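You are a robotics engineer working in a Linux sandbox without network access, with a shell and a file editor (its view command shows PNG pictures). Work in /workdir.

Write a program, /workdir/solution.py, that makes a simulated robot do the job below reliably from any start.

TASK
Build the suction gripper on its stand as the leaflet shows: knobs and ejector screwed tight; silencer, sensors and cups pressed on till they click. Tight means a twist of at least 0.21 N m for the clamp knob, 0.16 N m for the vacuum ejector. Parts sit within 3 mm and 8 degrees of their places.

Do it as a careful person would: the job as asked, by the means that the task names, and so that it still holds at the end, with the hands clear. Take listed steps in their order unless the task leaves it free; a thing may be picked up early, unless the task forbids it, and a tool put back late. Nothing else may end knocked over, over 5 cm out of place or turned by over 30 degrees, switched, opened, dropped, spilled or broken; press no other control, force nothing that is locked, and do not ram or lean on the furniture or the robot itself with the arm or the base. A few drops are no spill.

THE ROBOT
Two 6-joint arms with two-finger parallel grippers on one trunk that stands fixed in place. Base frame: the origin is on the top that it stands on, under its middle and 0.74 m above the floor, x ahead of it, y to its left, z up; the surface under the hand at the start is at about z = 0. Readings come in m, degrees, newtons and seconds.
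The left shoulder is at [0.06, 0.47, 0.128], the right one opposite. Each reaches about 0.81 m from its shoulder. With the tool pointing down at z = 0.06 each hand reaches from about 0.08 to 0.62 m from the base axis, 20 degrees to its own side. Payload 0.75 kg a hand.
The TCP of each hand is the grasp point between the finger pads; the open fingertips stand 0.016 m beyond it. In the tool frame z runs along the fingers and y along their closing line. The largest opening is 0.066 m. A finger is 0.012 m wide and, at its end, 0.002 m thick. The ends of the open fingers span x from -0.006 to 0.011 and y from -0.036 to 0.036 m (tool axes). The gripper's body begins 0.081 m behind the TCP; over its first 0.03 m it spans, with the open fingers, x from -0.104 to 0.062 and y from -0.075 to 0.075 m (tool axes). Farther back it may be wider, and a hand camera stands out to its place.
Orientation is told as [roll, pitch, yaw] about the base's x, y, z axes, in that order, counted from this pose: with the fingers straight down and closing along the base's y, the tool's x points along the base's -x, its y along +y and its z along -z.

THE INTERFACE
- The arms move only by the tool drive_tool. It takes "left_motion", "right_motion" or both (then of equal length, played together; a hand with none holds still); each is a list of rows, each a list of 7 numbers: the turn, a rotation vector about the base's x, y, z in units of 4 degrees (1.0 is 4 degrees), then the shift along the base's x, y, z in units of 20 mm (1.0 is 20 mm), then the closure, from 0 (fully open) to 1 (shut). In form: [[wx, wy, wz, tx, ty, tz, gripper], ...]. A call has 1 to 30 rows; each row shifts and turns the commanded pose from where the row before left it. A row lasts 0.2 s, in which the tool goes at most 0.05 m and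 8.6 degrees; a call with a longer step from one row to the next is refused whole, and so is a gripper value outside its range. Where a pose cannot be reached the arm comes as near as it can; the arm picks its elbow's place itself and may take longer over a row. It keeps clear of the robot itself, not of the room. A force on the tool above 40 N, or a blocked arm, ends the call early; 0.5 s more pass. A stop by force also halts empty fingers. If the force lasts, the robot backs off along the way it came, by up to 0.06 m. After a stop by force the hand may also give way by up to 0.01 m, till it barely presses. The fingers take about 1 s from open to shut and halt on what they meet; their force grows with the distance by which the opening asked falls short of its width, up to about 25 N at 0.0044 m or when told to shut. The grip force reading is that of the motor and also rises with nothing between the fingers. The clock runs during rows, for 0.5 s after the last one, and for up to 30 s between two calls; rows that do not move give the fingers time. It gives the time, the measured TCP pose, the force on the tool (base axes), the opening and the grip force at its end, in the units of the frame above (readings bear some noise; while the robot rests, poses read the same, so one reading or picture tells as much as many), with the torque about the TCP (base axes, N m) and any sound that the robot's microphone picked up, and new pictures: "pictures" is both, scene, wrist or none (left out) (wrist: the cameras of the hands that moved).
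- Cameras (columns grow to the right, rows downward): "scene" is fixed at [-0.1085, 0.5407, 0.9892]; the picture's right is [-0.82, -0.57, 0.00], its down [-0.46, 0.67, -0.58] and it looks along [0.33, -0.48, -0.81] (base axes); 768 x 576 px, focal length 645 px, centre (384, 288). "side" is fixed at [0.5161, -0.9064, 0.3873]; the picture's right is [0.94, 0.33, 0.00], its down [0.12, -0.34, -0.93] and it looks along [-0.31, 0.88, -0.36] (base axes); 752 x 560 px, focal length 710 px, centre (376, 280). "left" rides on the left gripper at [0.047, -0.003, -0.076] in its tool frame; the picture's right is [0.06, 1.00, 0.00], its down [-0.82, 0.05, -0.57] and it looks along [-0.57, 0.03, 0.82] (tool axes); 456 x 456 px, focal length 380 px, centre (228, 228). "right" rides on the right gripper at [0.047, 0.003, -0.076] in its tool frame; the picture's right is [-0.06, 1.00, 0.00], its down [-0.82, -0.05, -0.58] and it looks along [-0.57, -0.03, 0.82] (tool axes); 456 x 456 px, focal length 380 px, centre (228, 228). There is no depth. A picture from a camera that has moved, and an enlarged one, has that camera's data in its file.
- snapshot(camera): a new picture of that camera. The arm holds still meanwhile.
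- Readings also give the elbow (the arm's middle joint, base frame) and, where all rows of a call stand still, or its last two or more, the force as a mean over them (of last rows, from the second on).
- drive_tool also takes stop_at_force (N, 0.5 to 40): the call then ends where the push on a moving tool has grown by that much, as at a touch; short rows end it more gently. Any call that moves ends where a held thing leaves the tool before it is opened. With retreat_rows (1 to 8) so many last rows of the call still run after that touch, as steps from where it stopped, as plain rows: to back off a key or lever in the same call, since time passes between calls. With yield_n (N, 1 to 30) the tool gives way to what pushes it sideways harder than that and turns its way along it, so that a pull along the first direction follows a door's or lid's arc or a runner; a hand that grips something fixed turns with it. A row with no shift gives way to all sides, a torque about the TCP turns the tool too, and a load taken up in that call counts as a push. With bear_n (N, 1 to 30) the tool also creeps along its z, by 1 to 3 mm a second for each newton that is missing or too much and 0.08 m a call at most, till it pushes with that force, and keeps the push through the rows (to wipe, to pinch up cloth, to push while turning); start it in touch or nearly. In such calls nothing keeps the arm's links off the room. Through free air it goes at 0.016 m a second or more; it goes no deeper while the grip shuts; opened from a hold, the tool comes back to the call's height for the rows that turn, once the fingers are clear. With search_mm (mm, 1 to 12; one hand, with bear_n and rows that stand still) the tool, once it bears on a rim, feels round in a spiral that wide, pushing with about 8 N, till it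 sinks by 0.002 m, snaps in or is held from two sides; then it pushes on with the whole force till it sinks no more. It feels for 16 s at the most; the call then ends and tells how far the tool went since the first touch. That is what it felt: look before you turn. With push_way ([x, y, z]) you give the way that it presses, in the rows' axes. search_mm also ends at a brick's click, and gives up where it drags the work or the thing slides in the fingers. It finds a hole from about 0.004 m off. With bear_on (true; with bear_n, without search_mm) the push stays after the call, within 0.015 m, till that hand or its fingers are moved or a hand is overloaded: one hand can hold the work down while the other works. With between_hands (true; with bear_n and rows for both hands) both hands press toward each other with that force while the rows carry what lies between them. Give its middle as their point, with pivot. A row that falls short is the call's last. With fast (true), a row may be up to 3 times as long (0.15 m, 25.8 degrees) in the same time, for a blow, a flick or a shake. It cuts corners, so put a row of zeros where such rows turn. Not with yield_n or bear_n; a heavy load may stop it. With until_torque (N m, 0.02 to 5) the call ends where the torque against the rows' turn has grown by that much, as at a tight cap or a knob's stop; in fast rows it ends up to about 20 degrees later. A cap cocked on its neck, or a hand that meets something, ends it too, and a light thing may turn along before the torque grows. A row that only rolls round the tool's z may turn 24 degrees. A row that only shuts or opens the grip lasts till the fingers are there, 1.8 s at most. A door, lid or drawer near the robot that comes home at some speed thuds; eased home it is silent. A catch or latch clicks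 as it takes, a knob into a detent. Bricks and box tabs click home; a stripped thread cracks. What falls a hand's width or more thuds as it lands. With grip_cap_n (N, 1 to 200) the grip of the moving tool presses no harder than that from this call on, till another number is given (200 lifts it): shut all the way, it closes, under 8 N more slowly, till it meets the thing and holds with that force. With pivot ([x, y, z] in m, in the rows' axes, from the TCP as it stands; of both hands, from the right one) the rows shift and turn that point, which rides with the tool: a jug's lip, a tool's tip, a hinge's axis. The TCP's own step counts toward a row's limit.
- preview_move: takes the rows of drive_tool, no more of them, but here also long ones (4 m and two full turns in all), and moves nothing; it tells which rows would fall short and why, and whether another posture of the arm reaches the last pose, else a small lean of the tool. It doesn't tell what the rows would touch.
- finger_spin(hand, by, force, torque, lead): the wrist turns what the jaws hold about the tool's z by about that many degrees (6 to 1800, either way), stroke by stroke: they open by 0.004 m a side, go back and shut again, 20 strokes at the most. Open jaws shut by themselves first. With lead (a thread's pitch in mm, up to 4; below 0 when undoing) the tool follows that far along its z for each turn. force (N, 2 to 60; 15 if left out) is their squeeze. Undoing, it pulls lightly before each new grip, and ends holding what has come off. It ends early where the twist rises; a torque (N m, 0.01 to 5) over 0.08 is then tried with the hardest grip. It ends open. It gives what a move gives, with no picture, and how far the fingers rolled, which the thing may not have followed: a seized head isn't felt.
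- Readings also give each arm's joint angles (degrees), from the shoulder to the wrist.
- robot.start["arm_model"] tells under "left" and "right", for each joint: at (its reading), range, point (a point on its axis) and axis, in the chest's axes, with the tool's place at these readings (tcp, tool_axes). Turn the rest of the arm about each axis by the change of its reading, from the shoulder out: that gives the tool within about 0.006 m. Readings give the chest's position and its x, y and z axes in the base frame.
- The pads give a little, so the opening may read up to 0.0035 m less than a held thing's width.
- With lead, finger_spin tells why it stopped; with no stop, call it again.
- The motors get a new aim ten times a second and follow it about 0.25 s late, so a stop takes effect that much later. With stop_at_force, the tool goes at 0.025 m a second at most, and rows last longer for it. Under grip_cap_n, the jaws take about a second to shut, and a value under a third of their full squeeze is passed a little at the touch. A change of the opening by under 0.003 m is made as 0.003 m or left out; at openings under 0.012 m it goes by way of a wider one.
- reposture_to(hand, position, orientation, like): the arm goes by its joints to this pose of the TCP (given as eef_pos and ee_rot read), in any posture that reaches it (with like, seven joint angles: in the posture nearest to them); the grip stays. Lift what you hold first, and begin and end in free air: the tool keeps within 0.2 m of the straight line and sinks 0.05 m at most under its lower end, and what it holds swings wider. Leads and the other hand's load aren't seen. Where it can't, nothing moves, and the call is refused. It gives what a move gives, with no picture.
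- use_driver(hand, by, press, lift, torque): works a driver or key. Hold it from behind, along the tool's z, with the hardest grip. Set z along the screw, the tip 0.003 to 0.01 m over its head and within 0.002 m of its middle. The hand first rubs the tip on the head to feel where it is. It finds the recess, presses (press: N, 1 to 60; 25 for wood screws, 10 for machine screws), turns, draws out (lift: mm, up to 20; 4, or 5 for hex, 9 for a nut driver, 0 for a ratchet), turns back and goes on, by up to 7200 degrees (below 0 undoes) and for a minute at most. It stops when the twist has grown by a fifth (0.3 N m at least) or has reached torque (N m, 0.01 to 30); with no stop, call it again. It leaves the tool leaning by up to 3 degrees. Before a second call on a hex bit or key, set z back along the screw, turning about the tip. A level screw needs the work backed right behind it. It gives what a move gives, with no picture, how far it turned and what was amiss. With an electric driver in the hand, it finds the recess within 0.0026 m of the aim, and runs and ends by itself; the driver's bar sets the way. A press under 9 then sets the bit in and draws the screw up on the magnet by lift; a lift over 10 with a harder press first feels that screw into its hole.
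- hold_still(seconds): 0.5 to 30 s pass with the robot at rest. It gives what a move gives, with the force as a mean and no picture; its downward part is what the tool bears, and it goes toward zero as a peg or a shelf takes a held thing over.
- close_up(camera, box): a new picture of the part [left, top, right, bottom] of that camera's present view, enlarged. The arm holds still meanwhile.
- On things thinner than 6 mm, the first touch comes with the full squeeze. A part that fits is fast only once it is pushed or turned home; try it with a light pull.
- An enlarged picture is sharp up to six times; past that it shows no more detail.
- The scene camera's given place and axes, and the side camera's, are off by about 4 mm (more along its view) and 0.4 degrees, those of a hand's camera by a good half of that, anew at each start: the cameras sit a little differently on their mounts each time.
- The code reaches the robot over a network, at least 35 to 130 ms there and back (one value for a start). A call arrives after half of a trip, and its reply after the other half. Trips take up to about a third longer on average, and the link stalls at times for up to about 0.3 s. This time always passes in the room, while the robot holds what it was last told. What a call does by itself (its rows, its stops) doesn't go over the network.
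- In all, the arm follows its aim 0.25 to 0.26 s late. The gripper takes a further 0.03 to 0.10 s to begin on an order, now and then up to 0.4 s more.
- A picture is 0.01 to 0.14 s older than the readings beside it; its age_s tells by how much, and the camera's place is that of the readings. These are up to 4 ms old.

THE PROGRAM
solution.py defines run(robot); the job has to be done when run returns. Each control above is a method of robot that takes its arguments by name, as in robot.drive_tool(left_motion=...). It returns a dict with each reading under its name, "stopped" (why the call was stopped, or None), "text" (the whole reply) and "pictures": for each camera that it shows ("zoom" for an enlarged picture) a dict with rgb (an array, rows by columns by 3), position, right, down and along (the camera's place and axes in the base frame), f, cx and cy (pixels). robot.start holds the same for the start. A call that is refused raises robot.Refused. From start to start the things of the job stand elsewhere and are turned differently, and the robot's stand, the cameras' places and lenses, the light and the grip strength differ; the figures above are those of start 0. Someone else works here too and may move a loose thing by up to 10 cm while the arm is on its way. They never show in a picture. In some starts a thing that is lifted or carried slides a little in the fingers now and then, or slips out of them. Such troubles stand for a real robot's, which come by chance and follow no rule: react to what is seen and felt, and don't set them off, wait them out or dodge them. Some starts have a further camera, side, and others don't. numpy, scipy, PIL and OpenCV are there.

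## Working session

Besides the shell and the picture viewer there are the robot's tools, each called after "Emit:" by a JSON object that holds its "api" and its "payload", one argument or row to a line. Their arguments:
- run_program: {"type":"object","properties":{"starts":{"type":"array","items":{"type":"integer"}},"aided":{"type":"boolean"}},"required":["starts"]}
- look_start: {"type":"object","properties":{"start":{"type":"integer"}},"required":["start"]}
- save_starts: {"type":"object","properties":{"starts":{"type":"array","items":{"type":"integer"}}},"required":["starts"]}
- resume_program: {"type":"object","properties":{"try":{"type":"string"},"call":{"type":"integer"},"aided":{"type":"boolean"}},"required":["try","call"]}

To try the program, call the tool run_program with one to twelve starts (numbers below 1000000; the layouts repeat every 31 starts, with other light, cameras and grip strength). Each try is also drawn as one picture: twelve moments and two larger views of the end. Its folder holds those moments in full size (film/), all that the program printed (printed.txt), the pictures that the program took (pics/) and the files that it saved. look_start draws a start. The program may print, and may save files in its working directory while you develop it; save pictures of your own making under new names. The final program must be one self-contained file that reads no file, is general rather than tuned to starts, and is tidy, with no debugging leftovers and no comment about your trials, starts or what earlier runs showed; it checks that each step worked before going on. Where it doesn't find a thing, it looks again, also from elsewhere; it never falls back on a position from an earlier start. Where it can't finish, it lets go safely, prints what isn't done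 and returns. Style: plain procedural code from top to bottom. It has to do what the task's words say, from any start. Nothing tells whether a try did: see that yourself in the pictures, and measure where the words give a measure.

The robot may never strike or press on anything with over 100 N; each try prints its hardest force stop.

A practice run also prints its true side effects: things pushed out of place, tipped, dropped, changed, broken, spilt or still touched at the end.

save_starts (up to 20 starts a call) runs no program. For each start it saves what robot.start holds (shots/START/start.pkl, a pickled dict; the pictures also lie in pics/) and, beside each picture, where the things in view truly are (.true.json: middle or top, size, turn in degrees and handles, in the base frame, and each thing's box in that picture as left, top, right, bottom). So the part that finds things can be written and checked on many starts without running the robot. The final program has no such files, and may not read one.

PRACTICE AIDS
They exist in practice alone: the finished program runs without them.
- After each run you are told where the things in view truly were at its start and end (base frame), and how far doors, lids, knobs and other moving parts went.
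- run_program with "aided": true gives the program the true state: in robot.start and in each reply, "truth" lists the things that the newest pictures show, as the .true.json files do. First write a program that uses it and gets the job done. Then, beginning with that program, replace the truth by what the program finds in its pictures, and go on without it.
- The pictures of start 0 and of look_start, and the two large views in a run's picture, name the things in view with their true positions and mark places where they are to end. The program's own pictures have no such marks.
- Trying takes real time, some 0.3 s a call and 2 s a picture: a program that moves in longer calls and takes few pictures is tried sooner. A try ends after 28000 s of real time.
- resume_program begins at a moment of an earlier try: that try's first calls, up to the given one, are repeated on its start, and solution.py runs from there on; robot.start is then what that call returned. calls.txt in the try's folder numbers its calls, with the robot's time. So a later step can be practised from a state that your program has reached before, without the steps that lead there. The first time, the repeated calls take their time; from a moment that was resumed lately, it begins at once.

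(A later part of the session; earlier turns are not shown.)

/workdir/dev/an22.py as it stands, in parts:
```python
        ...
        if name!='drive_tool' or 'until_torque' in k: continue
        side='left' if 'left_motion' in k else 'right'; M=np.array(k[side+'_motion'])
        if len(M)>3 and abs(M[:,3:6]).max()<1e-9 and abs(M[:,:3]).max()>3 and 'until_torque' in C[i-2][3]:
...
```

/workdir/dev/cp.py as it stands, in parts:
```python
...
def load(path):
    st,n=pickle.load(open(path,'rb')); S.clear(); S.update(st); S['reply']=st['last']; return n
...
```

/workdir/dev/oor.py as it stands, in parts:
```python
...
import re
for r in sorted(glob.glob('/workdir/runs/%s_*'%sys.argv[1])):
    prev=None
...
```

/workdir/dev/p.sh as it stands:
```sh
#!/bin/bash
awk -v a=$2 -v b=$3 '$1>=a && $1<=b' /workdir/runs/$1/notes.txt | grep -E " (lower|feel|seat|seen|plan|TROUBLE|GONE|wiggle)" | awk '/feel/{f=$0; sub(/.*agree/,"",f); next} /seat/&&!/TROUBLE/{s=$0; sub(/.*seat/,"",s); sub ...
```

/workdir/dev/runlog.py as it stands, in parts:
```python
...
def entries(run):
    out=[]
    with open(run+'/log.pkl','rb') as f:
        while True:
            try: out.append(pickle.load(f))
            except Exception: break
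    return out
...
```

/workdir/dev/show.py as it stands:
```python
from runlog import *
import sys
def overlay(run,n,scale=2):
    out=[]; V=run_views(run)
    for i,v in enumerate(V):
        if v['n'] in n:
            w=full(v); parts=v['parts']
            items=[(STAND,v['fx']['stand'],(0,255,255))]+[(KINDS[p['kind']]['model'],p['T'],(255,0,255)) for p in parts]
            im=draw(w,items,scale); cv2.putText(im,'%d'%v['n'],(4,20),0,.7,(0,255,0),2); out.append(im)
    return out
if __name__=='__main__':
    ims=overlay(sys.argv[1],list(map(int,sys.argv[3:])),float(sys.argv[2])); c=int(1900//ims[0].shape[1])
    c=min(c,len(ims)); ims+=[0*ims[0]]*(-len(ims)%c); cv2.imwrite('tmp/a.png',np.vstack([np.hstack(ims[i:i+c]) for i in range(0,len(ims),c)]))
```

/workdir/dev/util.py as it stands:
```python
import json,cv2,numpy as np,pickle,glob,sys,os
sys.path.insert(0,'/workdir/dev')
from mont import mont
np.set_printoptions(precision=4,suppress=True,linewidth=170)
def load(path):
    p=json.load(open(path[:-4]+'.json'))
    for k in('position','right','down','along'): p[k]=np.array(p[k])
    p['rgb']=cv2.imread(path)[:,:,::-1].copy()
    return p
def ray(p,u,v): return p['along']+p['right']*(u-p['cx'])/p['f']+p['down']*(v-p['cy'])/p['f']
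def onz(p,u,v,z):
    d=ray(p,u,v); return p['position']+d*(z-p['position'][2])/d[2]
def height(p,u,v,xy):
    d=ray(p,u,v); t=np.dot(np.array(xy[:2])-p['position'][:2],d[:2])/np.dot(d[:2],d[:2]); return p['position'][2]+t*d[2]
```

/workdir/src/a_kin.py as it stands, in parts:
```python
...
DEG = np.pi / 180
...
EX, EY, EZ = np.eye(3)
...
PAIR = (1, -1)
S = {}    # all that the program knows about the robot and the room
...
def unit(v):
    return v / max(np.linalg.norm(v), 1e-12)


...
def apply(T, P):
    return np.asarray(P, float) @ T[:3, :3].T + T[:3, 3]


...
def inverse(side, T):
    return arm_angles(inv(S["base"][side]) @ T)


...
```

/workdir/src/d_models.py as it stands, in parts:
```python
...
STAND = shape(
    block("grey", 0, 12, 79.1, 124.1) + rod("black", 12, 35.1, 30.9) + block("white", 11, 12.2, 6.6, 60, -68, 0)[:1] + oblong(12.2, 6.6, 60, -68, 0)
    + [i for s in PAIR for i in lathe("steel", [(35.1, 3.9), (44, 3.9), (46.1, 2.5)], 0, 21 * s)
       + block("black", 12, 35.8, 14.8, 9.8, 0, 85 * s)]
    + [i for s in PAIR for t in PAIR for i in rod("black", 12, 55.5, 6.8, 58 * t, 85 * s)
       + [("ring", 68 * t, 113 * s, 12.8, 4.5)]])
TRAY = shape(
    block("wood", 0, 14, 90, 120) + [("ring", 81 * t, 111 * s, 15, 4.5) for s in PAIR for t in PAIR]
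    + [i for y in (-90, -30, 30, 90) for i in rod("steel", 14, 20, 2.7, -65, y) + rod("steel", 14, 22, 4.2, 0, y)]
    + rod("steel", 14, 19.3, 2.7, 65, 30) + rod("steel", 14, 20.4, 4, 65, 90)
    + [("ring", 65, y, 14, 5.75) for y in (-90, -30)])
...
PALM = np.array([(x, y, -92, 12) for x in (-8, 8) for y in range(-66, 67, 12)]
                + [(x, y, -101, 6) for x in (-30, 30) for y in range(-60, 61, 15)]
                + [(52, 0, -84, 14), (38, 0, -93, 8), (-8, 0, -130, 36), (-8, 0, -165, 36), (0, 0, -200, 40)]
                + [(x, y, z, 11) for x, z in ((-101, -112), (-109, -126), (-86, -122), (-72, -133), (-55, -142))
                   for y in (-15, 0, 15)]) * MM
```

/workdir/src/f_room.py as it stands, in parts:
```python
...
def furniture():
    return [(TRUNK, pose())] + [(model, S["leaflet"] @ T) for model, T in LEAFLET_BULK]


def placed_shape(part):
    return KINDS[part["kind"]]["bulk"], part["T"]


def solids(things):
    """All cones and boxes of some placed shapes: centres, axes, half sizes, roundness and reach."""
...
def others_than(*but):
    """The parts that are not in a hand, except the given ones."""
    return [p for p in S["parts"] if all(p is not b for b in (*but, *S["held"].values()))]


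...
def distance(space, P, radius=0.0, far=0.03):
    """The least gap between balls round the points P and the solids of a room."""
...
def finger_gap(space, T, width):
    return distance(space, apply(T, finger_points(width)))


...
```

```bash
cd /workdir && awk '$1>=500 && $1<=536' runs/023_start115/notes.txt | grep -v checkpoint | cut -c1-130 | head -32; cd dev; cat > gp1.py <<'EOF'
from runlog import *
import sys
r='/workdir/runs/'+sys.argv[1]; n=int(sys.argv[2])
cps=sorted(glob.glob(r+'/cp_*.pkl'),key=lambda f:int(f.split('_')[-1][:-4]))
cp=[c for c in cps if int(c.split('_')[-1][:-4])>=n][0]
S.update(pickle.load(open(cp,'rb'))[0])
e=[e for e in entries(r) if e[0]=='call' and e[1]==n][0]
side=S['busy']; T=e[5][side]; w=e[4][side+'_grip_width']; q=inverse(side,T)
print(side,T[:3,3],w,e[4][side+'_force'],e[4][side+'_wrist_torque'])
things=[('stand',(STAND,S['stand'])),('tray',(TRAY,S['tray']))]+[('furn',f) for f in furniture()]+[(p['kind'],placed_shape(p)) for p in others_than()]
for name,t in things:
    sp=solids([t]); a,b=finger_gap(sp,T,w),distance(sp,apply(T,PALM[:,:3]),PALM[:,3])
    if min(a,b)<0.03:
        k=int(np.argmin([distance(sp,apply(T,p[None,:3]),p[3]) for p in PALM]))
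        print(name,(t[1][:3,3]*1000).round(),'finger %.1f palm %.1f'%(a*1000,b*1000),PALM[k]*1000)
print('palm low',(apply(T,PALM[:,:3])[:,2]-PALM[:,3]).min())
EOF
python3 gp1.py 023_start115 551; cd ..; python3 dev/show.py runs/023_start115 1.0 546 547
```

```text
 500  858.0 gripped 15.0 26.1 [0.02, 0.57, -0.11]
 501  859.3 feel sensor agree 0.83 shift [0.31, -0.08, 0.23] turn [-0.08, -0.03, -0.16]
 504  868.8 feel sensor agree 0.874 shift [-0.13, -0.16, -0.21] turn [-0.07, 0.07, -0.18]
 504  868.8 seat 0.741 73 [-0.23, -0.12, 0.04] [0.0, -0.0, 0.17]
 507  871.4 feel sensor agree 0.891 shift [0.12, -0.06, 0.03] turn [-0.07, -0.03, -0.13]
 507  871.4 seat 0.771 46 [-0.03, 0.74, -0.12] [-0.0, -0.03, 0.0]
 508  872.3 at 4.0 [0.93, -0.63, 16.84] 0.514
 509  873.3 at 2.8 [1.28, -0.12, 16.9] 0.616
 510  874.2 at 2.0 [1.4, 1.39, 17.14] 1.207
 511  875.2 at 1.5 [0.5, 2.62, 17.19] 0.708
 512  876.6 lower 8.0 [0.4, 2.67, 17.05] [-2.6, -2.4, 16.7]
 515  878.3 feel sensor agree 0.917 shift [0.08, -0.06, -0.04] turn [-0.05, 0.01, -0.11]
 515  878.3 seat 0.813 41 [0.17, 0.07, -0.07] [-0.0, 0.0, 0.01]
 516  879.5 at 4.0 [0.27, -3.15, 16.57] 0.831
 517  880.4 at 2.8 [0.89, 1.24, 17.37] 0.509
 518  881.4 at 2.0 [0.95, 1.26, 17.21] 0.582
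 519  882.4 at 1.5 [0.71, 1.58, 17.22] 0.615
 520  883.7 lower 8.0 [0.52, 2.09, 17.34] [-1.3, -1.7, 20.6]
 523  885.5 feel sensor agree 0.913 shift [0.0, -0.07, -0.02] turn [-0.05, -0.01, -0.1]
 523  885.5 seat 0.807 49 [-0.1, -0.68, -0.09] [-0.0, 0.01, 0.02]
 524  886.4 at 4.0 [0.08, -0.82, 17.19] 0.274
 525  887.4 at 2.8 [-0.08, -0.62, 16.82] 1.157
 526  888.4 at 2.0 [-0.13, 0.57, 16.57] 0.984
 527  889.3 at 1.5 [-0.51, 1.78, 17.12] 0.368
 528  890.7 lower 8.0 [-0.22, 2.52, 17.48] [-5.0, -5.2, 26.1]
 531  892.4 feel sensor agree 0.917 shift [-0.02, -0.07, 0.0] turn [-0.04, -0.02, -0.08]
 531  892.4 seat 0.818 49 [0.0, 0.17, -0.08] [-0.0, 0.01, -0.01]
 532  893.3 at 4.0 [-0.83, 0.33, 16.72] 0.754
 533  894.3 at 2.8 [-0.28, -0.46, 16.75] 0.783
 534  895.3 at 2.0 [-0.14, -0.14, 16.85] 1.005
 535  896.2 at 1.5 [-0.67, 0.92, 16.75] 0.821
 536  897.4 lower 8.0 [-1.11, 2.0, 16.98] [-6.3, -9.7, 28.4]
right [0.3049 0.0633 0.1042] 0.015 [-5.1, -5.1, 30.7] [-1.38, 1.34, 0.08]
knob [316.  25.  68.] finger 13.1 palm 30.0 [ -8. -66. -92.  12.]
spine [317. 109.  36.] finger 25.7 palm 30.0 [ -8. -66. -92.  12.]
silencer [319. 108.  86.] finger 21.1 palm 30.0 [ -8. -66. -92.  12.]
cross arm [317.  24.  56.] finger 3.7 palm 30.0 [ -8. -66. -92.  12.]
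ejector [319. 108.  56.] finger 21.1 palm 30.0 [ -8. -66. -92.  12.]
palm low 0.059945627410209354
```

View /workdir/tmp/a.png

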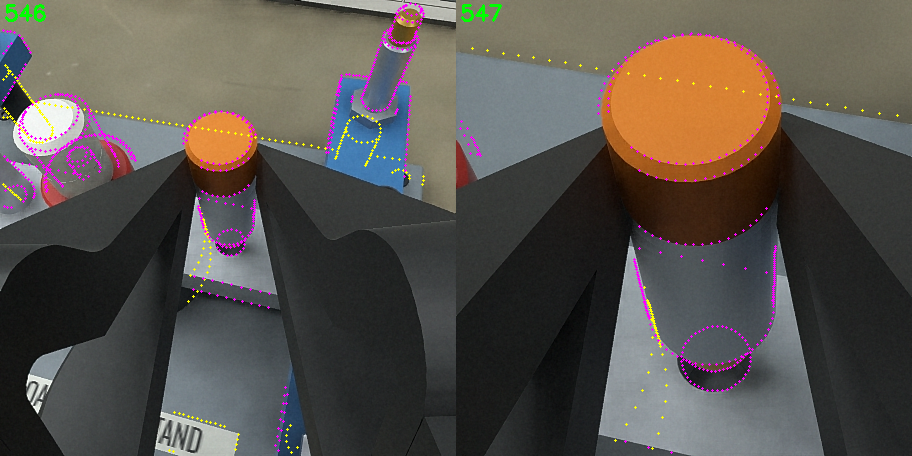

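```bash
cd /workdir && awk '$1>=868 && $1<=912' runs/023_start107/notes.txt | grep -v -E "checkpoint| at " | cut -c1-140; echo; grep -n "STEP 14" runs/023_start113/notes.txt; bash dev/p.sh 023_start113 870 1030
```

```text
 870 1406.0 feel cup agree 0.645 shift [0.37, 0.23, -0.61] turn [-0.04, 1.01, -2.31]
 870 1406.0 seat 0.79 112 [-0.07, -0.01, -0.1] [-0.02, 0.06, 0.04]
 873 1408.5 lower 5.0 [-0.42, 0.07, 5.45] [6.1, 10.4, 5.8]
 874 1409.5 lower 1.5 [-0.56, 0.06, 5.13] [2.4, 4.9, 4.5]
 875 1410.5 lower 0.0 [-0.85, 0.34, 4.89] [3.6, 7.0, 7.9]
 876 1416.0 wobbled [-1.3, 1.06, 4.77]
 877 1417.0 lower 1.5 [-1.43, 1.24, 4.64] [2.4, 6.8, 9.1]
 880 1419.2 feel cup agree 0.613 shift [0.03, 0.26, -0.09] turn [0.03, -0.02, -2.44]
 880 1419.2 seat 0.761 115 [0.09, 0.23, -0.1] [0.0, 0.04, -0.05]
 882 1421.1 lower 5.0 [0.41, 0.16, 6.14] [4.8, 8.5, 8.6]
 883 1422.1 lower 1.5 [0.56, 0.55, 6.12] [3.8, 7.2, 9.6]
 884 1427.7 wobbled [3.16, -0.8, 6.38]
 887 1429.9 feel cup agree 0.673 shift [0.25, 0.49, -0.33] turn [-0.18, -0.42, -1.12]
 887 1429.9 seat 0.737 102 [0.13, -0.24, -0.08] [0.0, 0.02, 0.07]
 890 1432.7 lower 5.0 [-0.53, 0.62, 5.73] [6.7, 11.3, 4.7]
 891 1433.7 lower 1.5 [-0.33, 0.99, 5.19] [6.0, 10.4, 5.6]
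 892 1434.7 lower 0.0 [-0.52, 1.31, 4.86] [0.1, 1.0, 4.8]
 893 1440.3 wobbled [-2.54, 1.26, 4.23]
 894 1441.3 lower 1.5 [-2.54, 1.23, 4.16] [-2.8, -1.9, 9.8]
 896 1441.3 feel cup agree 0.632 shift [-0.09, 0.34, 0.05] turn [-0.28, 0.42, -2.1]
 896 1441.3 seat 0.739 128 [-0.01, -0.09, -0.06] [0.03, 0.21, -0.15]
 896 1441.3 seen 9 2.805 4.054 0.61
 899 1444.7 measure cup 0.109 0.0 [0.05, 0.58, 3.75] [-1.29, 0.5, 0.0]
 901 1449.8 measure cup 0.163 0.0 [-0.57, -0.69, 6.22] [-2.19, -0.99, 0.0]
 903 1452.4 measure cup 0.147 0.0 [0.3, 0.04, 2.8] [-2.54, -1.75, 0.01]
 903 1452.4 GONE
 903 1452.4 plan cup right 0 0.009 1.3 False
 905 1455.3 examine cup [471.3, -154.64, 12.21] 0.668 merit 0.733 agree 0.94 moved [-3.69, 0.16, 0.48]
 907 1458.6 closer 0.928 [0.23, -0.03, -0.12] (np.float64(0.5625), np.float64(1.0))
 910 1461.8 grasp miss [0.0, 0.18, -0.15] [1.5, 0.7, 2.2]
 911 1463.5 gripped 21.4 33.0 [0.6, -0.54, -0.62]
 912 1464.9 feel cup agree 0.823 shift [0.07, -0.11, 0.12] turn [0.44, -0.61, 0.75]

571: 864 1388.8 === STEP 14 cup cpu 120.892 MB 131

877 F 0.7 [0.0 0.3 -0.1] [0.3 -0.3 -0.3] S 0.9 13 [0.0 -0.2 -0.0] 
880 F 0.1 [0.2 -0.1 -1.1] [-0.1 -0.7 0.0] S 0.9 9 [0.0 -0.0 -0.0]  | 5.0 [1.4 -0.7 6.7] 0.6] | 1.5 [1.0 0.0 6.2] 6.9]
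887 F 0.1 [0.1 -0.1 -1.1] [-0.1 -0.6 0.0] S 0.9 7 [0.0 -0.2 -0.0]  | 5.0 [-0.2 0.1 6.2] 2.0] | 1.5 [-0.0 0.7 6.2] 3.5]
894 F 0.1 [0.2 -0.1 -1.0] [-0.1 -0.6 0.0] S 0.9 9 [0.0 0.4 0.0]  | 5.0 [0.6 1.0 8.3] 2.4] | 1.5 [-0.0 1.8 5.6] 7.0]
903 F 0.1 [-0.0 -0.2 -0.7] [-0.0 -0.3 -0.0] S 0.8 7 [-0.0 0.5 0.0]  | seen 2 3.6 -0.3 0.5
906 F 0.1 [0.0 -0.1 -0.8] [-0.0 -0.3 -0.0] S 0.9 9 [0.0 0.4 0.0]  | 5.0 [0.1 0.4 6.2] 3.1] | 1.5 [0.2 0.9 6.0] 4.6]
914 F 0.1 [-0.2 0.0 -0.5] [-0.0 0.0 0.1] S 0.8 8 [-0.0 -0.1 -0.0]  | 5.0 [-0.6 1.2 6.1] 5.8] | 1.5 [-0.6 1.6 5.9] 5.8]
923 F 0.1 [-0.0 -0.2 -1.0] [-0.1 -0.4 0.0] S 0.8 7 [-0.0 0.3 0.0]  | seen 4 3.0 -0.0 0.5
926 F 0.1 [0.1 -0.1 -1.2] [-0.1 -0.6 0.0] S 0.8 9 [0.0 0.1 0.0]  | 5.0 [1.7 -0.3 6.3] 2.9] | 1.5 [0.1 0.0 6.6] 0.8]
933 F 0.1 [-0.0 -0.1 -1.0] [-0.0 -0.4 -0.0] S 0.9 9 [0.0 0.1 0.0]  | 5.0 [1.4 -0.3 7.6] 1.2] | 1.5 [1.3 0.5 6.2] 5.1]
941 F 0.1 [-0.1 -0.1 -0.7] [-0.0 -0.2 -0.0] S 0.8 10 [0.0 0.5 0.0]  | 5.0 [0.4 -1.1 6.7] 1.1] | 1.5 [0.9 2.9 5.1] 7.9] | 0.0 [0.7 3.1 5.0] 8.6]
950 F 0.1 [-0.1 -0.2 -0.9] [-0.1 -0.3 -0.0] S 0.8 7 [-0.0 0.1 0.0]  | seen 7 4.0 -0.9 0.2
953 F 0.1 [0.1 -0.2 -1.4] [-0.1 -0.7 -0.0] S 0.9 9 [0.0 0.5 0.0]  | 5.0 [0.3 0.1 6.0] 3.8] | 1.5 [0.3 0.3 6.0] 4.5]
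962 F 0.1 [0.1 -0.1 -1.3] [0.0 -0.6 -0.1] S 0.8 8 [0.0 0.1 0.0]  | 5.0 [-0.6 -0.0 5.9] 2.2] | 1.5 [-2.3 0.8 3.4] 0.9] | 0.0 [-2.3 0.9 -0.0] 0.3]
969 F 0.1 [0.1 -0.1 -1.3] [-0.0 -0.6 -0.0] S 0.8 7 [-0.0 0.3 0.0]  | seen 9 3.3 -0.0 0.3
972 F 0.1 [0.1 -0.1 -1.4] [0.0 -0.6 -0.1] S 0.9 8 [0.0 0.1 0.0]  | 5.0 [1.0 -1.0 6.1] 1.4] | 1.5 [1.3 1.2 5.5] 9.8] | 1.5 [-0.1 3.3 5.0] 6.4] | 0.0 [-0.1 2.2 5.1] 7.7]
982 F 0.1 [-0.2 -0.0 -0.8] [0.0 -0.1 -0.1] S 0.9 10 [0.0 0.4 0.0]  | 5.0 [1.1 0.7 6.1] 1.4] | 1.5 [0.9 0.4 5.9] 0.7] | TROUBLE the cup does not go on its seat | plan cup left 0 0.0 1.1 False
1009 F 0.7 [-0.1 0.1 0.5] [0.1 -3.2 -1.6] S 0.6 264 [-2.6 0.0 -0.1] 
1012 F 0.2 [0.1 -0.0 -0.6] [-0.0 -4.3 0.0] S 0.7 176 [-2.6 -0.2 -0.0]  | 5.0 [0.0 0.1 6.8] 1.9] | 1.5 [-0.0 0.0 5.4] 12.9]
1019 F 0.1 [0.3 0.1 0.0] [0.0 -0.3 0.1] S 0.6 149 [-0.4 0.4 -0.0]  | seen 0 1.7 -1.3 0.4
```

```bash
cd /workdir && python3 dev/show.py runs/023_start113 0.9 876 877 879 880 902 903 1011 1012; cp tmp/a.png tmp/b.png; python3 dev/show.py runs/023_start107 0.9 879 880 895 896 898 899 900 902; bash dev/p.sh 023_start107 800 870
```

```text
802 F 0.7 [-0.1 -0.2 0.3] [0.9 -1.0 -1.6] S 0.7 143 [-0.3 0.3 -0.0] 
805 F 0.8 [-0.0 -0.1 -0.0] [1.2 -0.0 -1.7] S 0.7 121 [-0.1 0.1 -0.1]  | 5.0 [0.2 -0.4 7.1] 2.0] | 1.5 [-0.1 -0.3 5.7] 3.8]
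814 F 0.8 [0.0 -0.1 -0.0] [0.9 0.2 -2.1] S 0.7 145 [0.0 -0.0 -0.1]  | 5.0 [-0.2 -0.1 5.4] 5.0] | 1.5 [-0.3 0.0 5.3] 6.7] | 0.0 [-0.4 0.1 5.1] 8.9]
824 F 0.7 [-0.0 -0.0 0.2] [1.9 -1.3 -2.1] S 0.7 110 [0.5 0.1 -0.1]  | 5.0 [0.8 0.3 6.4] 2.0] | 1.5 [0.9 0.5 6.1] 8.6] | 1.5 [-1.1 0.6 4.7] 6.0] | 0.0 [-1.1 0.7 4.5] 8.3]
834 F 0.8 [0.0 -0.1 -0.4] [1.2 1.3 -2.4] S 0.6 122 [0.3 0.1 -0.1]  | seen 2 1.1 4.8 1.5
837 F 0.7 [-0.0 -0.1 0.2] [1.1 -0.4 -2.4] S 0.7 115 [0.0 0.1 -0.2]  | 5.0 [0.4 -0.7 6.6] 5.0] | 1.5 [0.5 -0.4 6.5] 5.7] | 5.0 [-0.5 -0.0 5.2] 7.0] | 1.5 [-0.7 0.3 4.9] 8.5] | 0.0 [-0.9 0.4 4.6] 6.2]
847 F 0.7 [-0.1 -0.0 0.2] [1.9 -1.5 -1.8] S 0.7 147 [0.0 -0.1 -0.1]  | 5.0 [1.1 -0.3 6.1] 5.2] | 1.5 [1.3 -0.1 6.0] 6.8] | 5.0 [-0.5 0.4 5.1] 6.1] | 1.5 [-0.9 0.6 4.8] 9.6]
856 F 0.6 [-0.1 0.1 0.4] [0.5 -2.5 -1.7] S 0.6 131 [-0.0 0.0 -0.1]  | 5.0 [0.2 0.3 6.2] 2.8] | 1.5 [0.0 0.3 5.9] 5.0]
863 F 0.6 [-0.2 0.1 0.2] [0.5 -0.9 -2.4] S 0.7 126 [0.1 0.2 -0.0]  | 5.0 [-0.7 -1.1 5.6] 4.4] | 1.5 [-0.6 -0.8 5.5] 3.1]
870 F 0.6 [0.3 0.2 -0.6] [-0.0 1.0 -2.3] S 0.7 112 [-0.0 -0.0 -0.1] 
```

View /workdir/tmp/b.png

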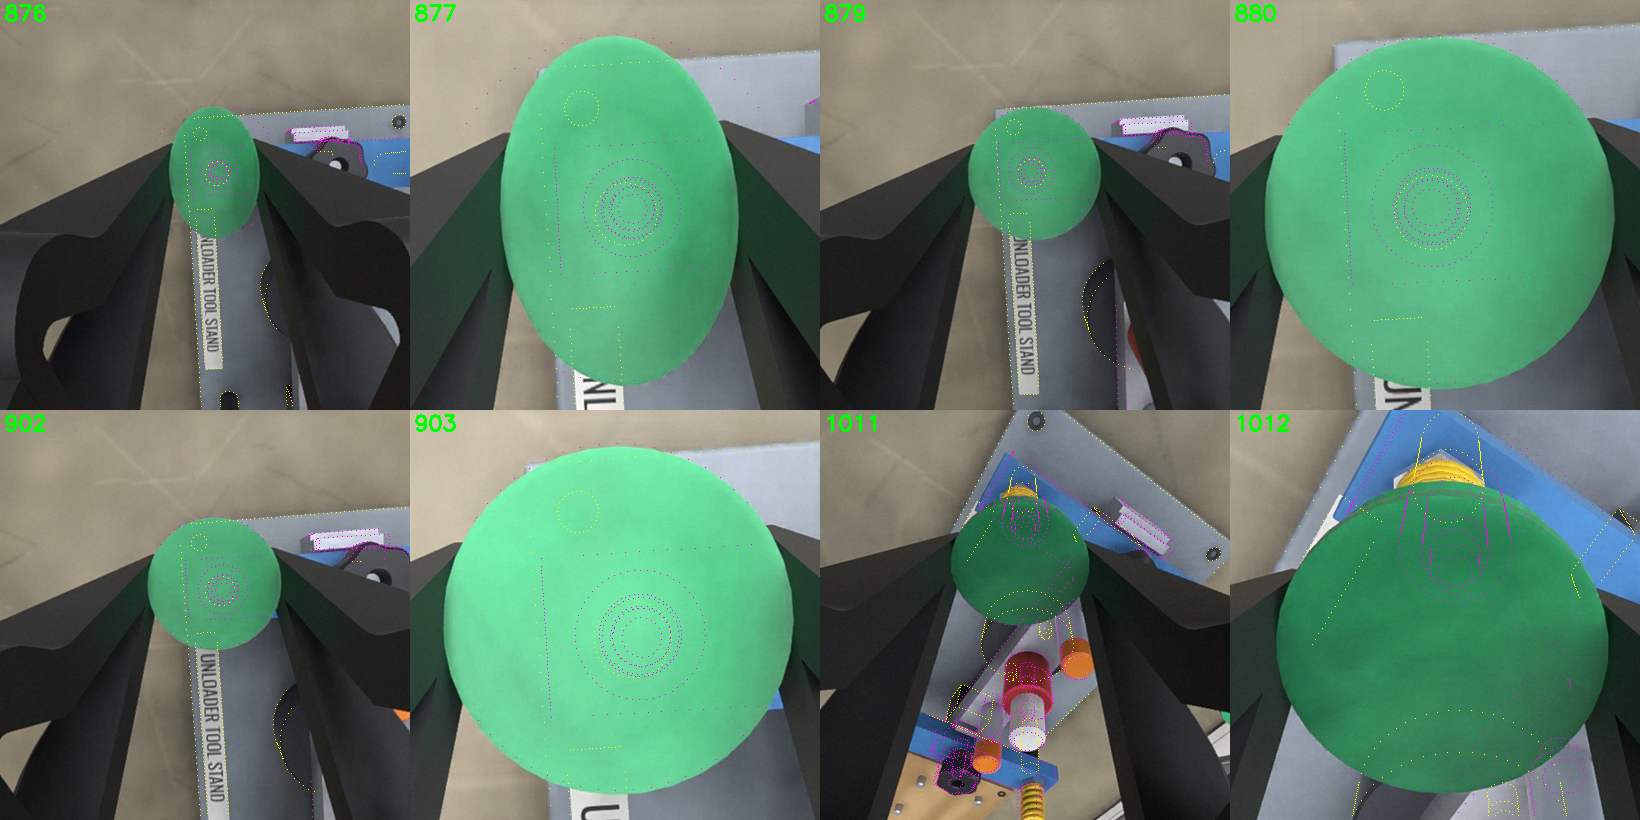

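View /workdir/tmp/a.png

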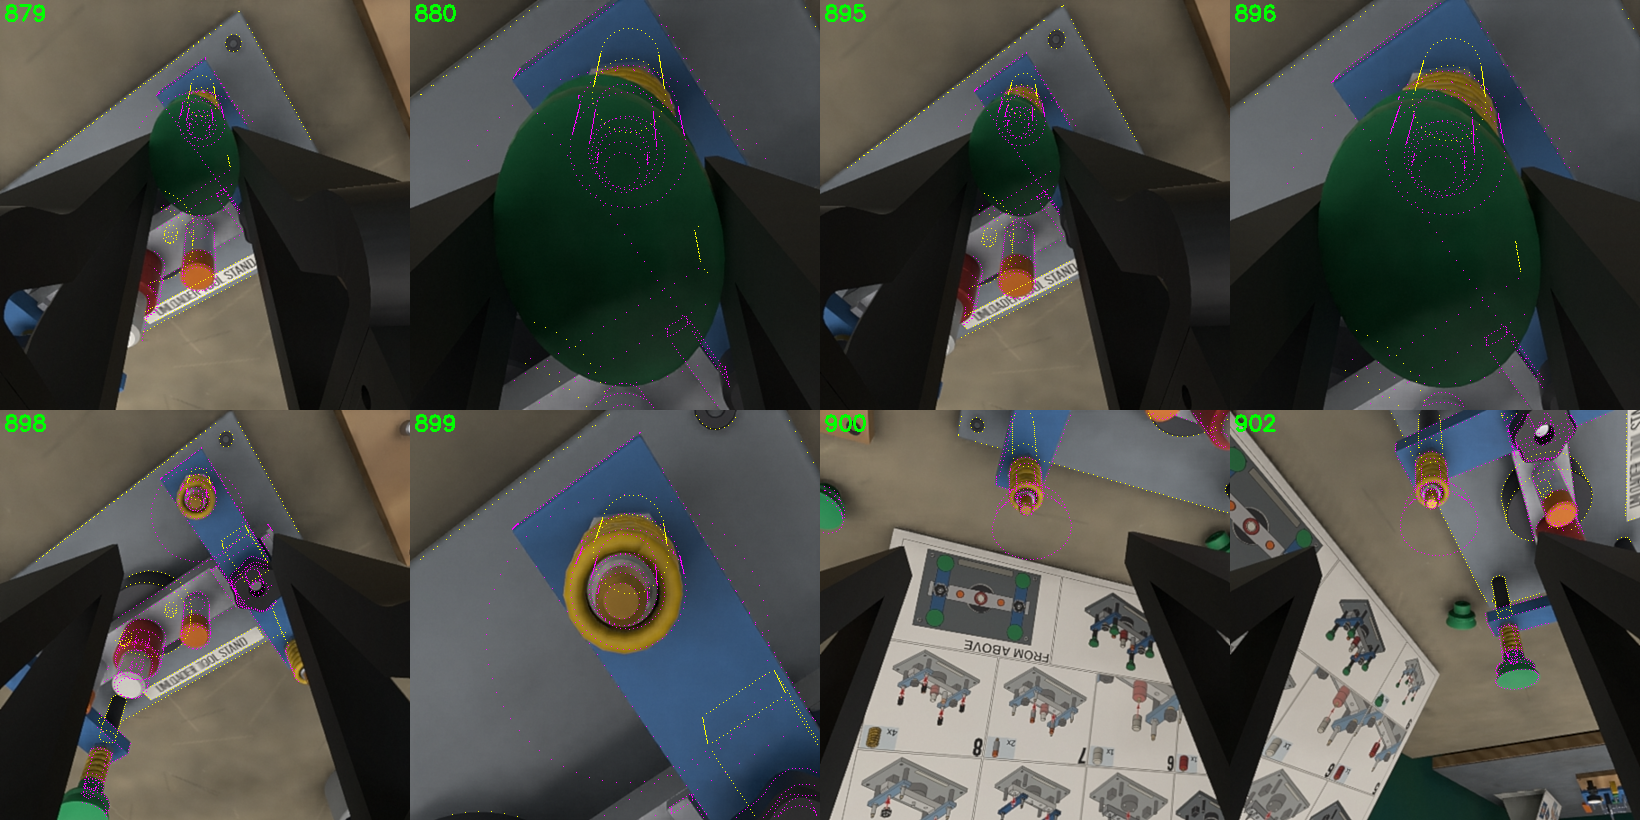

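```bash
cd /workdir && for d in runs/023_*; do awk '/=== STEP/{k=$6} / seen /{printf "%s %d:%.1f/%.1f/%.0f\n",k,$4,$5,$6,$7}' $d/notes.txt; done | awk '{s[$1]=s[$1] " " $2} END{for(k in s) print k, s[k]}'; for d in runs/023_*; do awk '/=== STEP/{k=$6} /wobbled/{z=$NF; sub(/\]/,"",z); printf "%s %.1f\n",k,z}' $d/notes.txt; done | awk '{s[$1]=s[$1] " " $2} END{for(k in s) print k, s[k]}'; cd dev; python3 - <<'EOF'
from runlog import *
for e in entries('/workdir/runs/023_start113'):
    if e[0]=='call' and 872<=e[1]<=884 and 'right_grip_width' in e[4]: print(e[1],e[4]['right_grip_width'],e[4]['right_grasp_force'],e[4]['left_grip_width'],end=' | ')
EOF
```

```text
cross  0:0.8/11.4/0 0:0.7/11.0/0 0:0.3/1.0/1 0:0.7/3.1/1 0:0.3/1.7/1 0:0.3/2.5/0 0:0.8/2.5/0 0:0.6/1.7/0 0:0.7/1.0/0 0:0.2/0.9/1 0:0.6/2.5/1 0:0.3/1.9/0 0:0.4/3.1/0 0:1.0/11.6/0 1:0.3/1.6/1 0:0.2/1.3/1 0:1.1/11.7/1 0:0.5/1.1/1 0:0.5/1.8/0 0:0.3/1.2/1 0:0.5/2.5/0 0:0.3/0.1/0 0:0.3/2.1/1 0:0.7/2.3/0
ejector  0:0.2/5.4/0 0:0.3/6.2/1 0:0.2/5.8/0 0:0.2/5.3/0 0:0.5/5.8/1 0:0.5/6.5/1 0:0.5/6.1/1 0:0.1/5.9/1 0:0.2/6.0/0 0:0.4/6.5/1 0:0.1/6.3/1 0:0.4/6.0/1
sensor  0:0.4/1.5/0 0:0.2/1.3/0 0:0.8/1.3/0 0:0.8/1.3/0 0:0.9/1.5/1 1:0.1/1.3/0 0:0.5/2.0/0 0:0.8/1.6/0 0:0.5/0.7/0 0:0.6/1.3/0 1:0.9/1.3/1 0:0.5/1.4/0 0:0.7/1.5/0 0:0.9/1.5/0 0:0.3/1.0/0 0:0.8/1.2/0 0:0.4/2.7/1 1:0.5/1.4/0 0:0.9/1.9/0 0:0.8/5.3/9 0:0.4/1.1/1 0:0.3/1.1/1 0:0.1/1.5/0 0:0.7/1.5/0
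spine  0:0.7/1.1/0 0:0.5/-0.0/0 0:0.1/-0.0/0 0:0.6/2.0/0 3:1.4/0.1/0 0:0.8/0.4/0 0:0.7/0.3/0 1:0.5/2.7/1 0:0.7/0.2/0 2:0.7/3.8/1 0:1.0/2.9/1 2:0.5/0.3/0
cup  1:1.3/4.4/1 4:0.8/-1.2/0 0:2.0/-1.9/1 0:0.8/0.8/0 0:1.6/2.0/1 0:0.5/-1.5/0 0:1.7/-0.2/0 0:0.5/0.5/0 0:1.0/3.8/0 1:0.7/2.7/0 0:0.8/3.7/1 0:0.9/-0.1/0 0:1.2/-0.1/0 1:2.1/0.9/0 0:0.8/-0.5/0 0:1.2/-0.2/0 0:2.2/4.1/3 2:1.6/0.2/0 2:1.2/4.8/2 9:2.8/4.1/1 0:0.7/-0.5/1 0:1.5/-0.9/1 0:1.6/0.2/0 0:1.3/0.5/0 0:0.8/-0.9/1 0:1.0/-1.1/0 0:1.3/-1.1/1 0:2.4/-0.4/1 6:1.5/3.9/1 0:0.3/-1.0/0 3:1.2/-2.2/1 2:3.7/-0.3/1 4:3.1/-0.1/1 7:4.0/-1.0/0 9:3.4/-0.0/0 0:1.7/-1.3/0 1:1.4/0.3/0 0:1.8/1.9/1 0:1.0/-0.3/0 0:4.0/-1.3/24 1:1.2/0.1/0 1:1.6/-0.4/1 0:1.0/-0.1/0 2:2.9/1.3/1 2:1.4/-0.2/0 1:1.0/-0.1/0 0:1.7/1.1/0 0:0.9/1.9/0 0:1.1/-0.9/1 0:0.6/0.4/0 0:0.4/0.7/1 0:1.5/-1.1/0 1:0.9/-2.1/1 0:2.6/4.5/0 1:1.3/-0.3/1 0:1.4/3.5/1
knob  0:0.5/7.6/0 0:0.3/7.7/0 0:0.5/7.6/0 0:0.4/7.5/0 0:0.5/7.5/0 0:0.6/7.8/0 0:0.8/7.8/0 0:0.9/7.5/0 0:0.5/7.4/0 0:0.6/7.9/0 0:0.8/8.5/0 0:0.6/8.4/0 0:0.3/7.9/0 0:0.4/8.1/0 0:1.0/7.6/0 0:0.5/7.9/0 0:0.5/8.1/0 0:0.1/8.0/0 0:0.3/7.6/0 0:0.4/7.9/0 0:0.7/7.4/0 0:0.6/7.8/0 0:0.7/7.9/0 0:0.7/7.7/0
spring  0:0.4/0.3/0 0:0.5/0.5/1 0:1.2/1.8/2 0:0.2/2.3/1 0:0.4/0.8/1 0:0.7/6.5/1 0:1.5/3.0/1 0:0.8/2.8/0 0:0.9/1.8/1 0:1.5/2.3/1 0:0.1/2.9/0 0:0.7/1.8/0 0:0.8/2.0/0 0:0.2/0.9/1 0:1.5/2.7/2 0:0.8/5.7/3 0:1.5/2.2/1 0:0.6/1.8/1 0:1.9/3.4/1 0:2.2/18.8/6 0:0.7/2.6/1 0:0.3/2.6/1 0:1.6/3.0/1 0:0.4/2.3/0 0:0.9/2.3/1 0:1.5/4.6/3 0:5.2/1.4/11 3:3.7/16.5/1 4:0.9/1.8/2 0:0.5/1.4/0 0:0.5/2.5/1 0:0.3/2.4/1 0:1.1/2.8/1 0:1.0/2.8/2 0:0.3/0.4/0 0:1.0/2.1/1 1:0.2/0.9/1 0:1.6/20.6/7 0:0.6/2.9/0 0:0.4/6.1/0 0:1.1/2.8/2 0:2.2/2.2/2 0:0.6/2.7/1 0:0.3/3.3/1 0:1.3/3.0/1 0:1.4/3.5/1 0:0.3/2.3/0 0:0.6/3.1/0 0:0.6/1.0/1 0:1.2/3.0/1
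silencer  0:0.9/1.0/0 0:0.6/1.5/0 0:1.2/0.9/0 0:1.2/1.8/0 0:0.4/1.2/0 0:1.2/1.9/1 1:0.9/1.5/0 0:0.8/1.3/0 2:0.8/1.4/0 0:1.2/1.9/0 0:0.6/1.6/0 0:0.3/1.2/0
sensor  2.1 10.8 1.2 11.2 1.3 11.2 1.4 4.6 2.8 2.5
cup  5.8 5.2 8.5 5.1 11.2 -1.9 -1.4 5.2 7.2 0.9 6.4 6.7 0.0 6.5 6.4 5.0 5.4 5.4 6.0 5.7 4.8 6.4 4.2 -0.6 -0.9 -1.1 -1.2 -0.4 5.7 6.6 6.7 6.3 7.0 5.3 5.4 5.4 5.3 -2.2 6.2 6.3 -0.3 6.3 -0.1 6.0 5.8 -1.0 6.0 4.9 5.9 -1.3 5.6 0.0 6.7 -0.4 6.8 7.2 0.9 6.8 5.8 -0.2 7.2 1.6 -0.9 -1.2 6.3 -2.1 5.1 -0.3
spring  20.4 19.8 10.8 20.0 28.7 34.9 23.1 27.5 20.0 22.4 18.4 20.6
silencer  1.0 1.0 6.5 6.0 5.9 1.2
872 0.049 0.1 0.0659 | 873 0.049 0.0 0.0659 | 874 0.0216 33.3 0.0659 | 875 0.0216 32.9 0.0659 | 876 0.0216 33.1 0.0659 | 878 0.0292 34.4 0.0659 | 879 0.0324 32.9 0.0659 | 881 0.0324 33.4 0.0659 | 882 0.0324 33.0 0.0659 | 883 0.0324 33.2 0.0659 | 884 0.0324 32.7 0.0659 | 
```

```bash
cd /workdir/dev && cat > an23.py <<'EOF'
from runlog import *
import re,sys
R=[]
for r in sorted(glob.glob('/workdir/runs/%s_*'%sys.argv[1])):
    E=entries(r); C={e[1]:e for e in E if e[0]=='call'}; V=[e for e in E if e[0]=='view']
    L=[l.split(None,3) for l in open(r+'/notes.txt') if re.match(r' *\d+ +[\d.]+ ',l) and len(l.split())>3]
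    kind=None; tries=[]
    for n,t,tag,rest in L:
        n=int(n)
        if tag=='===': kind=rest.split()[2]
        if kind!=sys.argv[2]: continue
        if tag=='plan': tries=[]; lean=rest.split()[2]
        if tag=='lower':
            p=eval(rest[rest.index('['):rest.index(']')+1]); 
            if not tries or n>tries[-1][0]+4: tries.append((n,p))
            last=(n,p)
        if tag=='seen' and float(rest.split()[2])<2.6:
            v=[e for e in V if e[1]>n][0]; side='left' if 'left_motion' in C[last[0]][3] else 'right'
            T=C[last[0]][5][side]; y=unit(T[:3,1]*[1,1,0]); x=np.cross(EZ,y)
            x*=np.sign(x@T[:3,0])
            arms=[p for p in v[5] if p['kind']=='cross arm']; arm=min(arms,key=lambda p:np.linalg.norm(p['T'][:3,3]-T[:3,3]))['T']
            me=min([p for p in v[5] if p['kind']==kind],key=lambda p:np.linalg.norm(p['T'][:3,3]-T[:3,3]))
            f=lambda p:np.array([x,y])@arm[:3,:3]@np.array(p)
            w=C[last[0]][4][side+'_grip_width']*1000
            R.append(np.r_[f(last[1]),last[1][2]])
            print(r[-3:],n,side[0],'lean',lean,'pitch %.0f'%(np.arctan2(me['in_hand'][0,2],-me['in_hand'][2,2])/DEG),'w %.0f'%w,'in',f(last[1]).round(1),last[1][2],'tries',[(*f(p).round(1).tolist(),p[2]) for _,p in tries][:4])
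R=np.array(R); print(R.mean(0),R.std(0))
EOF
python3 an23.py 023 cup
```

```text
101 717 r lean 15 pitch 26 w 32 in [0.3 0.7] -1.2 tries [(0.4, -0.0, 6.15), (-0.5, 0.5, 5.21), (0.4, -0.2, 6.1), (-0.5, -0.5, 6.02)]
101 756 r lean 0 pitch 3 w 21 in [-0.1 -0.5] 5.83 tries [(0.3, -0.4, 5.91)]
101 797 r lean 0 pitch 4 w 31 in [-0.9  0.2] 0.71 tries [(0.0, 0.1, 4.68)]
103 770 l lean 0 pitch 3 w 30 in [-1.3  0.9] 1.91 tries [(-0.9, 0.3, 6.33)]
103 815 r lean 15 pitch 19 w 22 in [ 0.7 -1.1] 6.28 tries [(0.2, -0.8, 8.34)]
103 858 r lean 0 pitch 4 w 31 in [-0.9  0.4] -0.17 tries [(-1.6, 0.2, 3.73)]
103 899 r lean 15 pitch 17 w 31 in [-0.1  0.4] 0.47 tries [(0.4, -0.4, 5.28)]
105 831 r lean 0 pitch 2 w 32 in [-0.9  0.3] -0.09 tries [(-0.1, -0.1, 5.01)]
106 635 l lean 30 pitch 28 w 32 in [ 1.2 -0.4] -0.12 tries [(0.3, -0.8, 6.06)]
106 682 r lean 30 pitch 28 w 33 in [-0.  -0.5] 0.91 tries [(-0.2, -0.3, 6.47), (0.3, -0.4, 7.23)]
106 724 r lean 0 pitch 4 w 32 in [-0.9  0.3] -0.66 tries [(-0.4, 0.1, 7.08)]
106 763 r lean 0 pitch 4 w 32 in [-0.7 -1. ] -0.22 tries [(-1.2, -0.9, 7.68)]
107 771 r lean 30 pitch 27 w 31 in [1.3 0.5] 0.16 tries [(0.1, 0.4, 5.87), (0.2, -0.4, 7.02), (-0.6, -1.1, 6.96)]
107 926 r lean 0 pitch 0 w 21 in [ 1.5 -0. ] 6.7 tries [(1.4, 0.0, 6.81)]
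107 971 l lean 15 pitch 20 w 31 in [-0.2  0.4] 4.59 tries [(0.2, -0.1, 4.89)]
109 632 l lean 0 pitch 3 w 31 in [-1.3 -0.3] 0.25 tries [(-0.2, 0.0, 5.55)]
109 671 l lean 0 pitch 2 w 32 in [-1.3 -0.8] 0.46 tries [(0.2, -1.5, 6.21)]
109 711 r lean 15 pitch 16 w 22 in [0.3 0.2] 5.37 tries [(-0.1, -0.1, 7.23)]
109 755 r lean 0 pitch 3 w 32 in [-0.8 -0.3] -1.1 tries [(0.1, -0.0, 5.71)]
110 802 l lean 0 pitch 3 w 22 in [-0.6  0.8] 5.63 tries [(-0.2, 0.6, 6.25)]
110 841 l lean 15 pitch 17 w 32 in [-0.6 -0.9] 4.64 tries [(-0.0, 0.5, 6.15)]
110 983 r lean 15 pitch 18 w 31 in [-0.3 -0.4] -0.94 tries [(-0.3, -0.4, 5.67)]
113 847 l lean 15 pitch 27 w 22 in [-0.5 -0.8] 4.64 tries [(-0.5, 0.4, 5.61), (0.1, -0.4, 5.89), (-1.0, -0.0, 6.07), (-0.5, 1.2, 5.16)]
113 903 r lean 30 pitch 29 w 32 in [ 1.9 -0.1] 5.61 tries [(-0.7, 1.5, 6.74), (0.2, -0.2, 6.26), (1.1, 0.6, 8.3)]
113 923 r lean 30 pitch 29 w 32 in [ 1.6 -0.6] 5.95 tries [(-0.7, 1.5, 6.74), (0.2, -0.2, 6.26), (1.1, 0.6, 8.3), (0.5, 0.2, 6.23)]
113 950 r lean 30 pitch 29 w 32 in [3.1 0.8] 5.08 tries [(-0.7, 1.4, 6.74), (0.2, -0.2, 6.26), (1.0, 0.6, 8.3), (0.5, 0.2, 6.23)]
113 969 r lean 30 pitch 29 w 32 in [ 0.9 -2.3] -0.02 tries [(-0.8, 1.4, 6.74), (0.2, -0.2, 6.26), (1.0, 0.6, 8.3), (0.5, 0.2, 6.23)]
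113 1019 l lean 0 pitch 3 w 33 in [ 0.1 -0. ] 5.44 tries [(0.1, 0.1, 6.8)]
113 1069 r lean 0 pitch 4 w 32 in [-1.2 -0.3] 0.26 tries [(-0.8, 0.1, 6.33), (-1.2, -0.2, 2.16)]
113 1127 r lean 0 pitch 4 w 30 in [-1.7  0.1] 1.82 tries [(0.3, -0.7, 5.55)]
115 762 l lean 0 pitch 3 w 32 in [-0.8 -0.6] -0.34 tries [(-0.6, -0.4, 5.66)]
115 805 l lean -30 pitch -5 w 30 in [-1.  -0.4] 0.14 tries [(-0.6, -0.2, 6.79)]
115 817 l lean -30 pitch -5 w 30 in [-0.6 -0.4] 0.13 tries [(-0.6, -0.2, 6.79), (0.2, 0.8, 5.49)]
115 879 r lean 15 pitch 18 w 23 in [-0.2  1.2] 5.7 tries [(-0.5, 0.6, 6.01), (-0.4, 1.4, 5.9)]
115 920 r lean 0 pitch 3 w 32 in [-0.8  0.6] -0.1 tries [(-0.7, 0.3, 3.61)]
t93 786 r lean 30 pitch 34 w 32 in [ 2.9 -0.4] 1.26 tries [(-0.1, 0.3, 7.51), (0.4, -0.9, 7.29), (1.4, 2.3, 10.01)]
t93 853 r lean 15 pitch 24 w 21 in [ 2.1 -0.5] 6.04 tries [(-0.6, -1.0, 6.26), (-0.5, -0.7, 6.51), (1.5, 0.8, 7.27)]
t93 904 r lean 15 pitch 15 w 32 in [-0.1  0.9] -0.06 tries [(0.4, -0.5, 7.15), (-0.4, 0.4, 6.98)]
t93 946 r lean -60 pitch -60 w 33 in [-1.7 -0.2] 1.48 tries [(-0.4, 0.8, 7.66)]
t94 714 l lean 0 pitch 2 w 30 in [-0.9  0.7] 1.85 tries [(-0.2, -0.2, 6.04)]
t94 753 r lean 15 pitch 18 w 22 in [0.1 1.4] 6.66 tries [(0.1, 1.7, 7.77)]
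t94 795 r lean 0 pitch 0 w 32 in [-0.6  0.6] 0.38 tries [(-1.3, -0.4, 7.6)]
t94 836 r lean 15 pitch 18 w 33 in [-0.4 -0.2] 0.66 tries [(0.0, -0.1, 5.0)]
t97 687 l lean 0 pitch 3 w 22 in [-1.3 -1.1] 6.55 tries [(-0.3, -1.1, 6.86)]
t97 732 l lean 0 pitch 8 w 22 in [-1.7 -0.3] 5.27 tries [(0.8, -0.1, 6.3), (-1.4, -0.4, 5.62)]
t97 790 r lean 15 pitch 20 w 32 in [-0.4 -0.1] 5.71 tries [(0.5, -0.5, 6.96), (-2.4, 1.0, 4.44), (-0.2, -0.7, 5.88)]
[-0.1491 -0.0683  2.3809] [1.1472 0.6989 2.7267]
```

```bash
cd /workdir/dev && cat > an24.py <<'EOF'
from runlog import *
import re,sys
for r in sorted(glob.glob('/workdir/runs/%s'%sys.argv[1])):
    E=entries(r); held=None; out=[]
    V=None
    for e in E:
        if e[0]=='view': V=e
        if e[0]!='call' or e[2]!='drive_tool' or V is None: continue
        side='left' if 'left_motion' in e[3] else 'right'
        if e[3][side+'_motion'][-1][6]<1:
            if out: print(r[-3:],' '.join(out[:16])); out=[]
            continue
        T=e[5][side]
        cups=[p for p in V[5] if p['kind']=='cup' and 'in_hand' in p and not p['fast'] and np.linalg.norm((V[2]['tool']@p['in_hand'])[:3,3]-p['T'][:3,3])<0.003]
        if not cups: continue
        P=(T@cups[0]['in_hand'])[:3,3]; arms=[p['T'] for p in V[5] if p['kind']=='cross arm']
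        d=min((P-apply(A,[.058*s,0,.043]) for A in arms for s in PAIR),key=np.linalg.norm)*1000
        if np.hypot(*d[:2])<20: out.append('%.1f/%.1f:%.0f'%(np.hypot(*d[:2]),d[2],e[4][side+'_grip_width']*1000))
EOF
python3 an24.py '023_start10[1357]'
```

```text
101 3.3/36.5:21 1.7/19.0:21 0.8/11.6:21 0.5/11.3:21 0.8/6.1:21 0.7/5.9:21 0.8/5.8:21 0.4/18.6:21 0.7/19.2:21 0.9/14.0:21 0.5/10.7:21 0.7/10.0:21 1.5/6.5:21 1.3/6.0:21 1.2/4.8:21 1.3/4.3:24
101 1.1/34.8:22 3.3/18.2:22 2.1/15.1:22 0.9/11.0:22 0.7/6.4:22 1.1/5.8:22 1.0/5.5:22 1.0/5.5:22 1.1/5.3:22 0.9/5.5:22 1.3/14.2:22 1.5/13.9:22 1.5/10.1:22 0.7/8.9:22 1.9/8.5:22 1.8/6.4:22
101 1.1/34.2:21 0.7/21.3:21 0.2/15.3:21 0.9/11.4:21 1.0/5.8:21 0.6/5.7:21 1.0/-2.1:31
101 0.7/35.5:20 0.9/20.8:28 0.6/16.2:31 0.6/12.1:31 0.6/11.3:31 0.3/4.7:31 1.0/2.0:31 1.1/0.7:31
103 0.3/35.0:22 0.9/18.7:22 1.0/12.6:22 1.0/11.3:22 1.4/8.6:22 1.5/8.6:22 0.3/8.6:22 0.7/6.4:22 1.5/5.5:22 1.3/2.0:30
103 2.3/37.1:22 2.0/14.9:22 1.1/13.8:22 1.2/13.5:22 0.9/13.0:22 0.3/10.3:22 0.3/10.3:22 1.2/8.6:22 1.7/6.6:22 0.3/-1.2:31
103 5.6/37.8:21 2.3/20.4:28 2.4/16.9:31 0.4/12.0:31 0.3/10.7:31 1.5/3.6:31 0.8/-0.3:31
103 1.4/34.4:21 2.1/22.8:27 0.8/15.4:31 0.4/10.6:31 0.6/5.3:31 0.5/2.7:31 0.5/0.5:31
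105 2.1/32.3:21 2.3/23.0:26 3.7/12.9:31 0.6/8.8:31 0.4/5.1:31 0.4/5.0:31 0.3/4.2:31 0.8/3.6:31
105 1.5/34.8:22 0.6/16.5:22 0.6/16.7:22 1.3/10.0:22 1.0/6.2:22 1.0/5.8:22 2.6/5.4:22 2.4/5.3:22 2.2/5.3:22 2.0/5.3:22 2.8/14.1:31 2.5/14.5:32 2.0/6.8:32 0.7/4.8:32 0.1/3.9:32 0.6/2.6:32
105 2.4/33.3:22 1.3/22.6:28 0.7/14.1:32 1.9/9.6:32 2.2/9.1:32 1.5/8.1:32 1.7/5.4:32 0.7/4.1:32 0.5/3.7:32
105 1.1/31.9:22 2.7/21.9:28 0.4/14.2:32 0.3/12.8:32 0.7/10.2:32 0.5/4.9:32 0.3/2.5:32 0.6/-0.2:32
107 0.4/32.7:20 3.3/21.9:20 1.4/16.4:20 1.6/11.7:20 0.2/11.4:20 0.8/9.1:20 0.3/5.9:20 0.3/5.0:20
107 2.4/39.2:21 1.5/13.2:21 1.5/13.1:21 0.7/14.0:21 0.7/11.4:21 0.3/5.2:21 0.4/5.1:21 0.7/5.0:21 3.5/5.6:21 3.2/16.5:21 1.2/9.8:21 0.4/6.7:21 0.5/6.7:21 0.6/6.6:21 1.3/6.4:21 1.3/21.9:21
107 2.0/37.0:22 0.4/16.5:22 0.4/14.8:22 0.4/12.2:22 0.9/10.2:22 0.4/8.5:22 0.3/6.9:22 0.4/5.6:22 0.9/6.2:22 0.7/19.7:22 1.3/20.0:22 2.1/9.1:22 1.5/8.9:22 0.9/6.0:22 0.6/5.3:22 0.7/5.1:22
107 1.0/36.5:21 2.1/16.6:21 0.9/14.2:21 0.5/9.6:21 2.3/10.0:21 1.5/13.1:21 1.9/11.1:21 1.6/6.6:21 1.7/6.5:21 1.5/-0.8:32
107 2.5/31.7:20 4.0/21.4:25 3.4/15.3:31 0.9/6.5:31 0.2/5.0:31 0.2/4.9:31 0.5/4.6:31 1.6/-0.8:31
```

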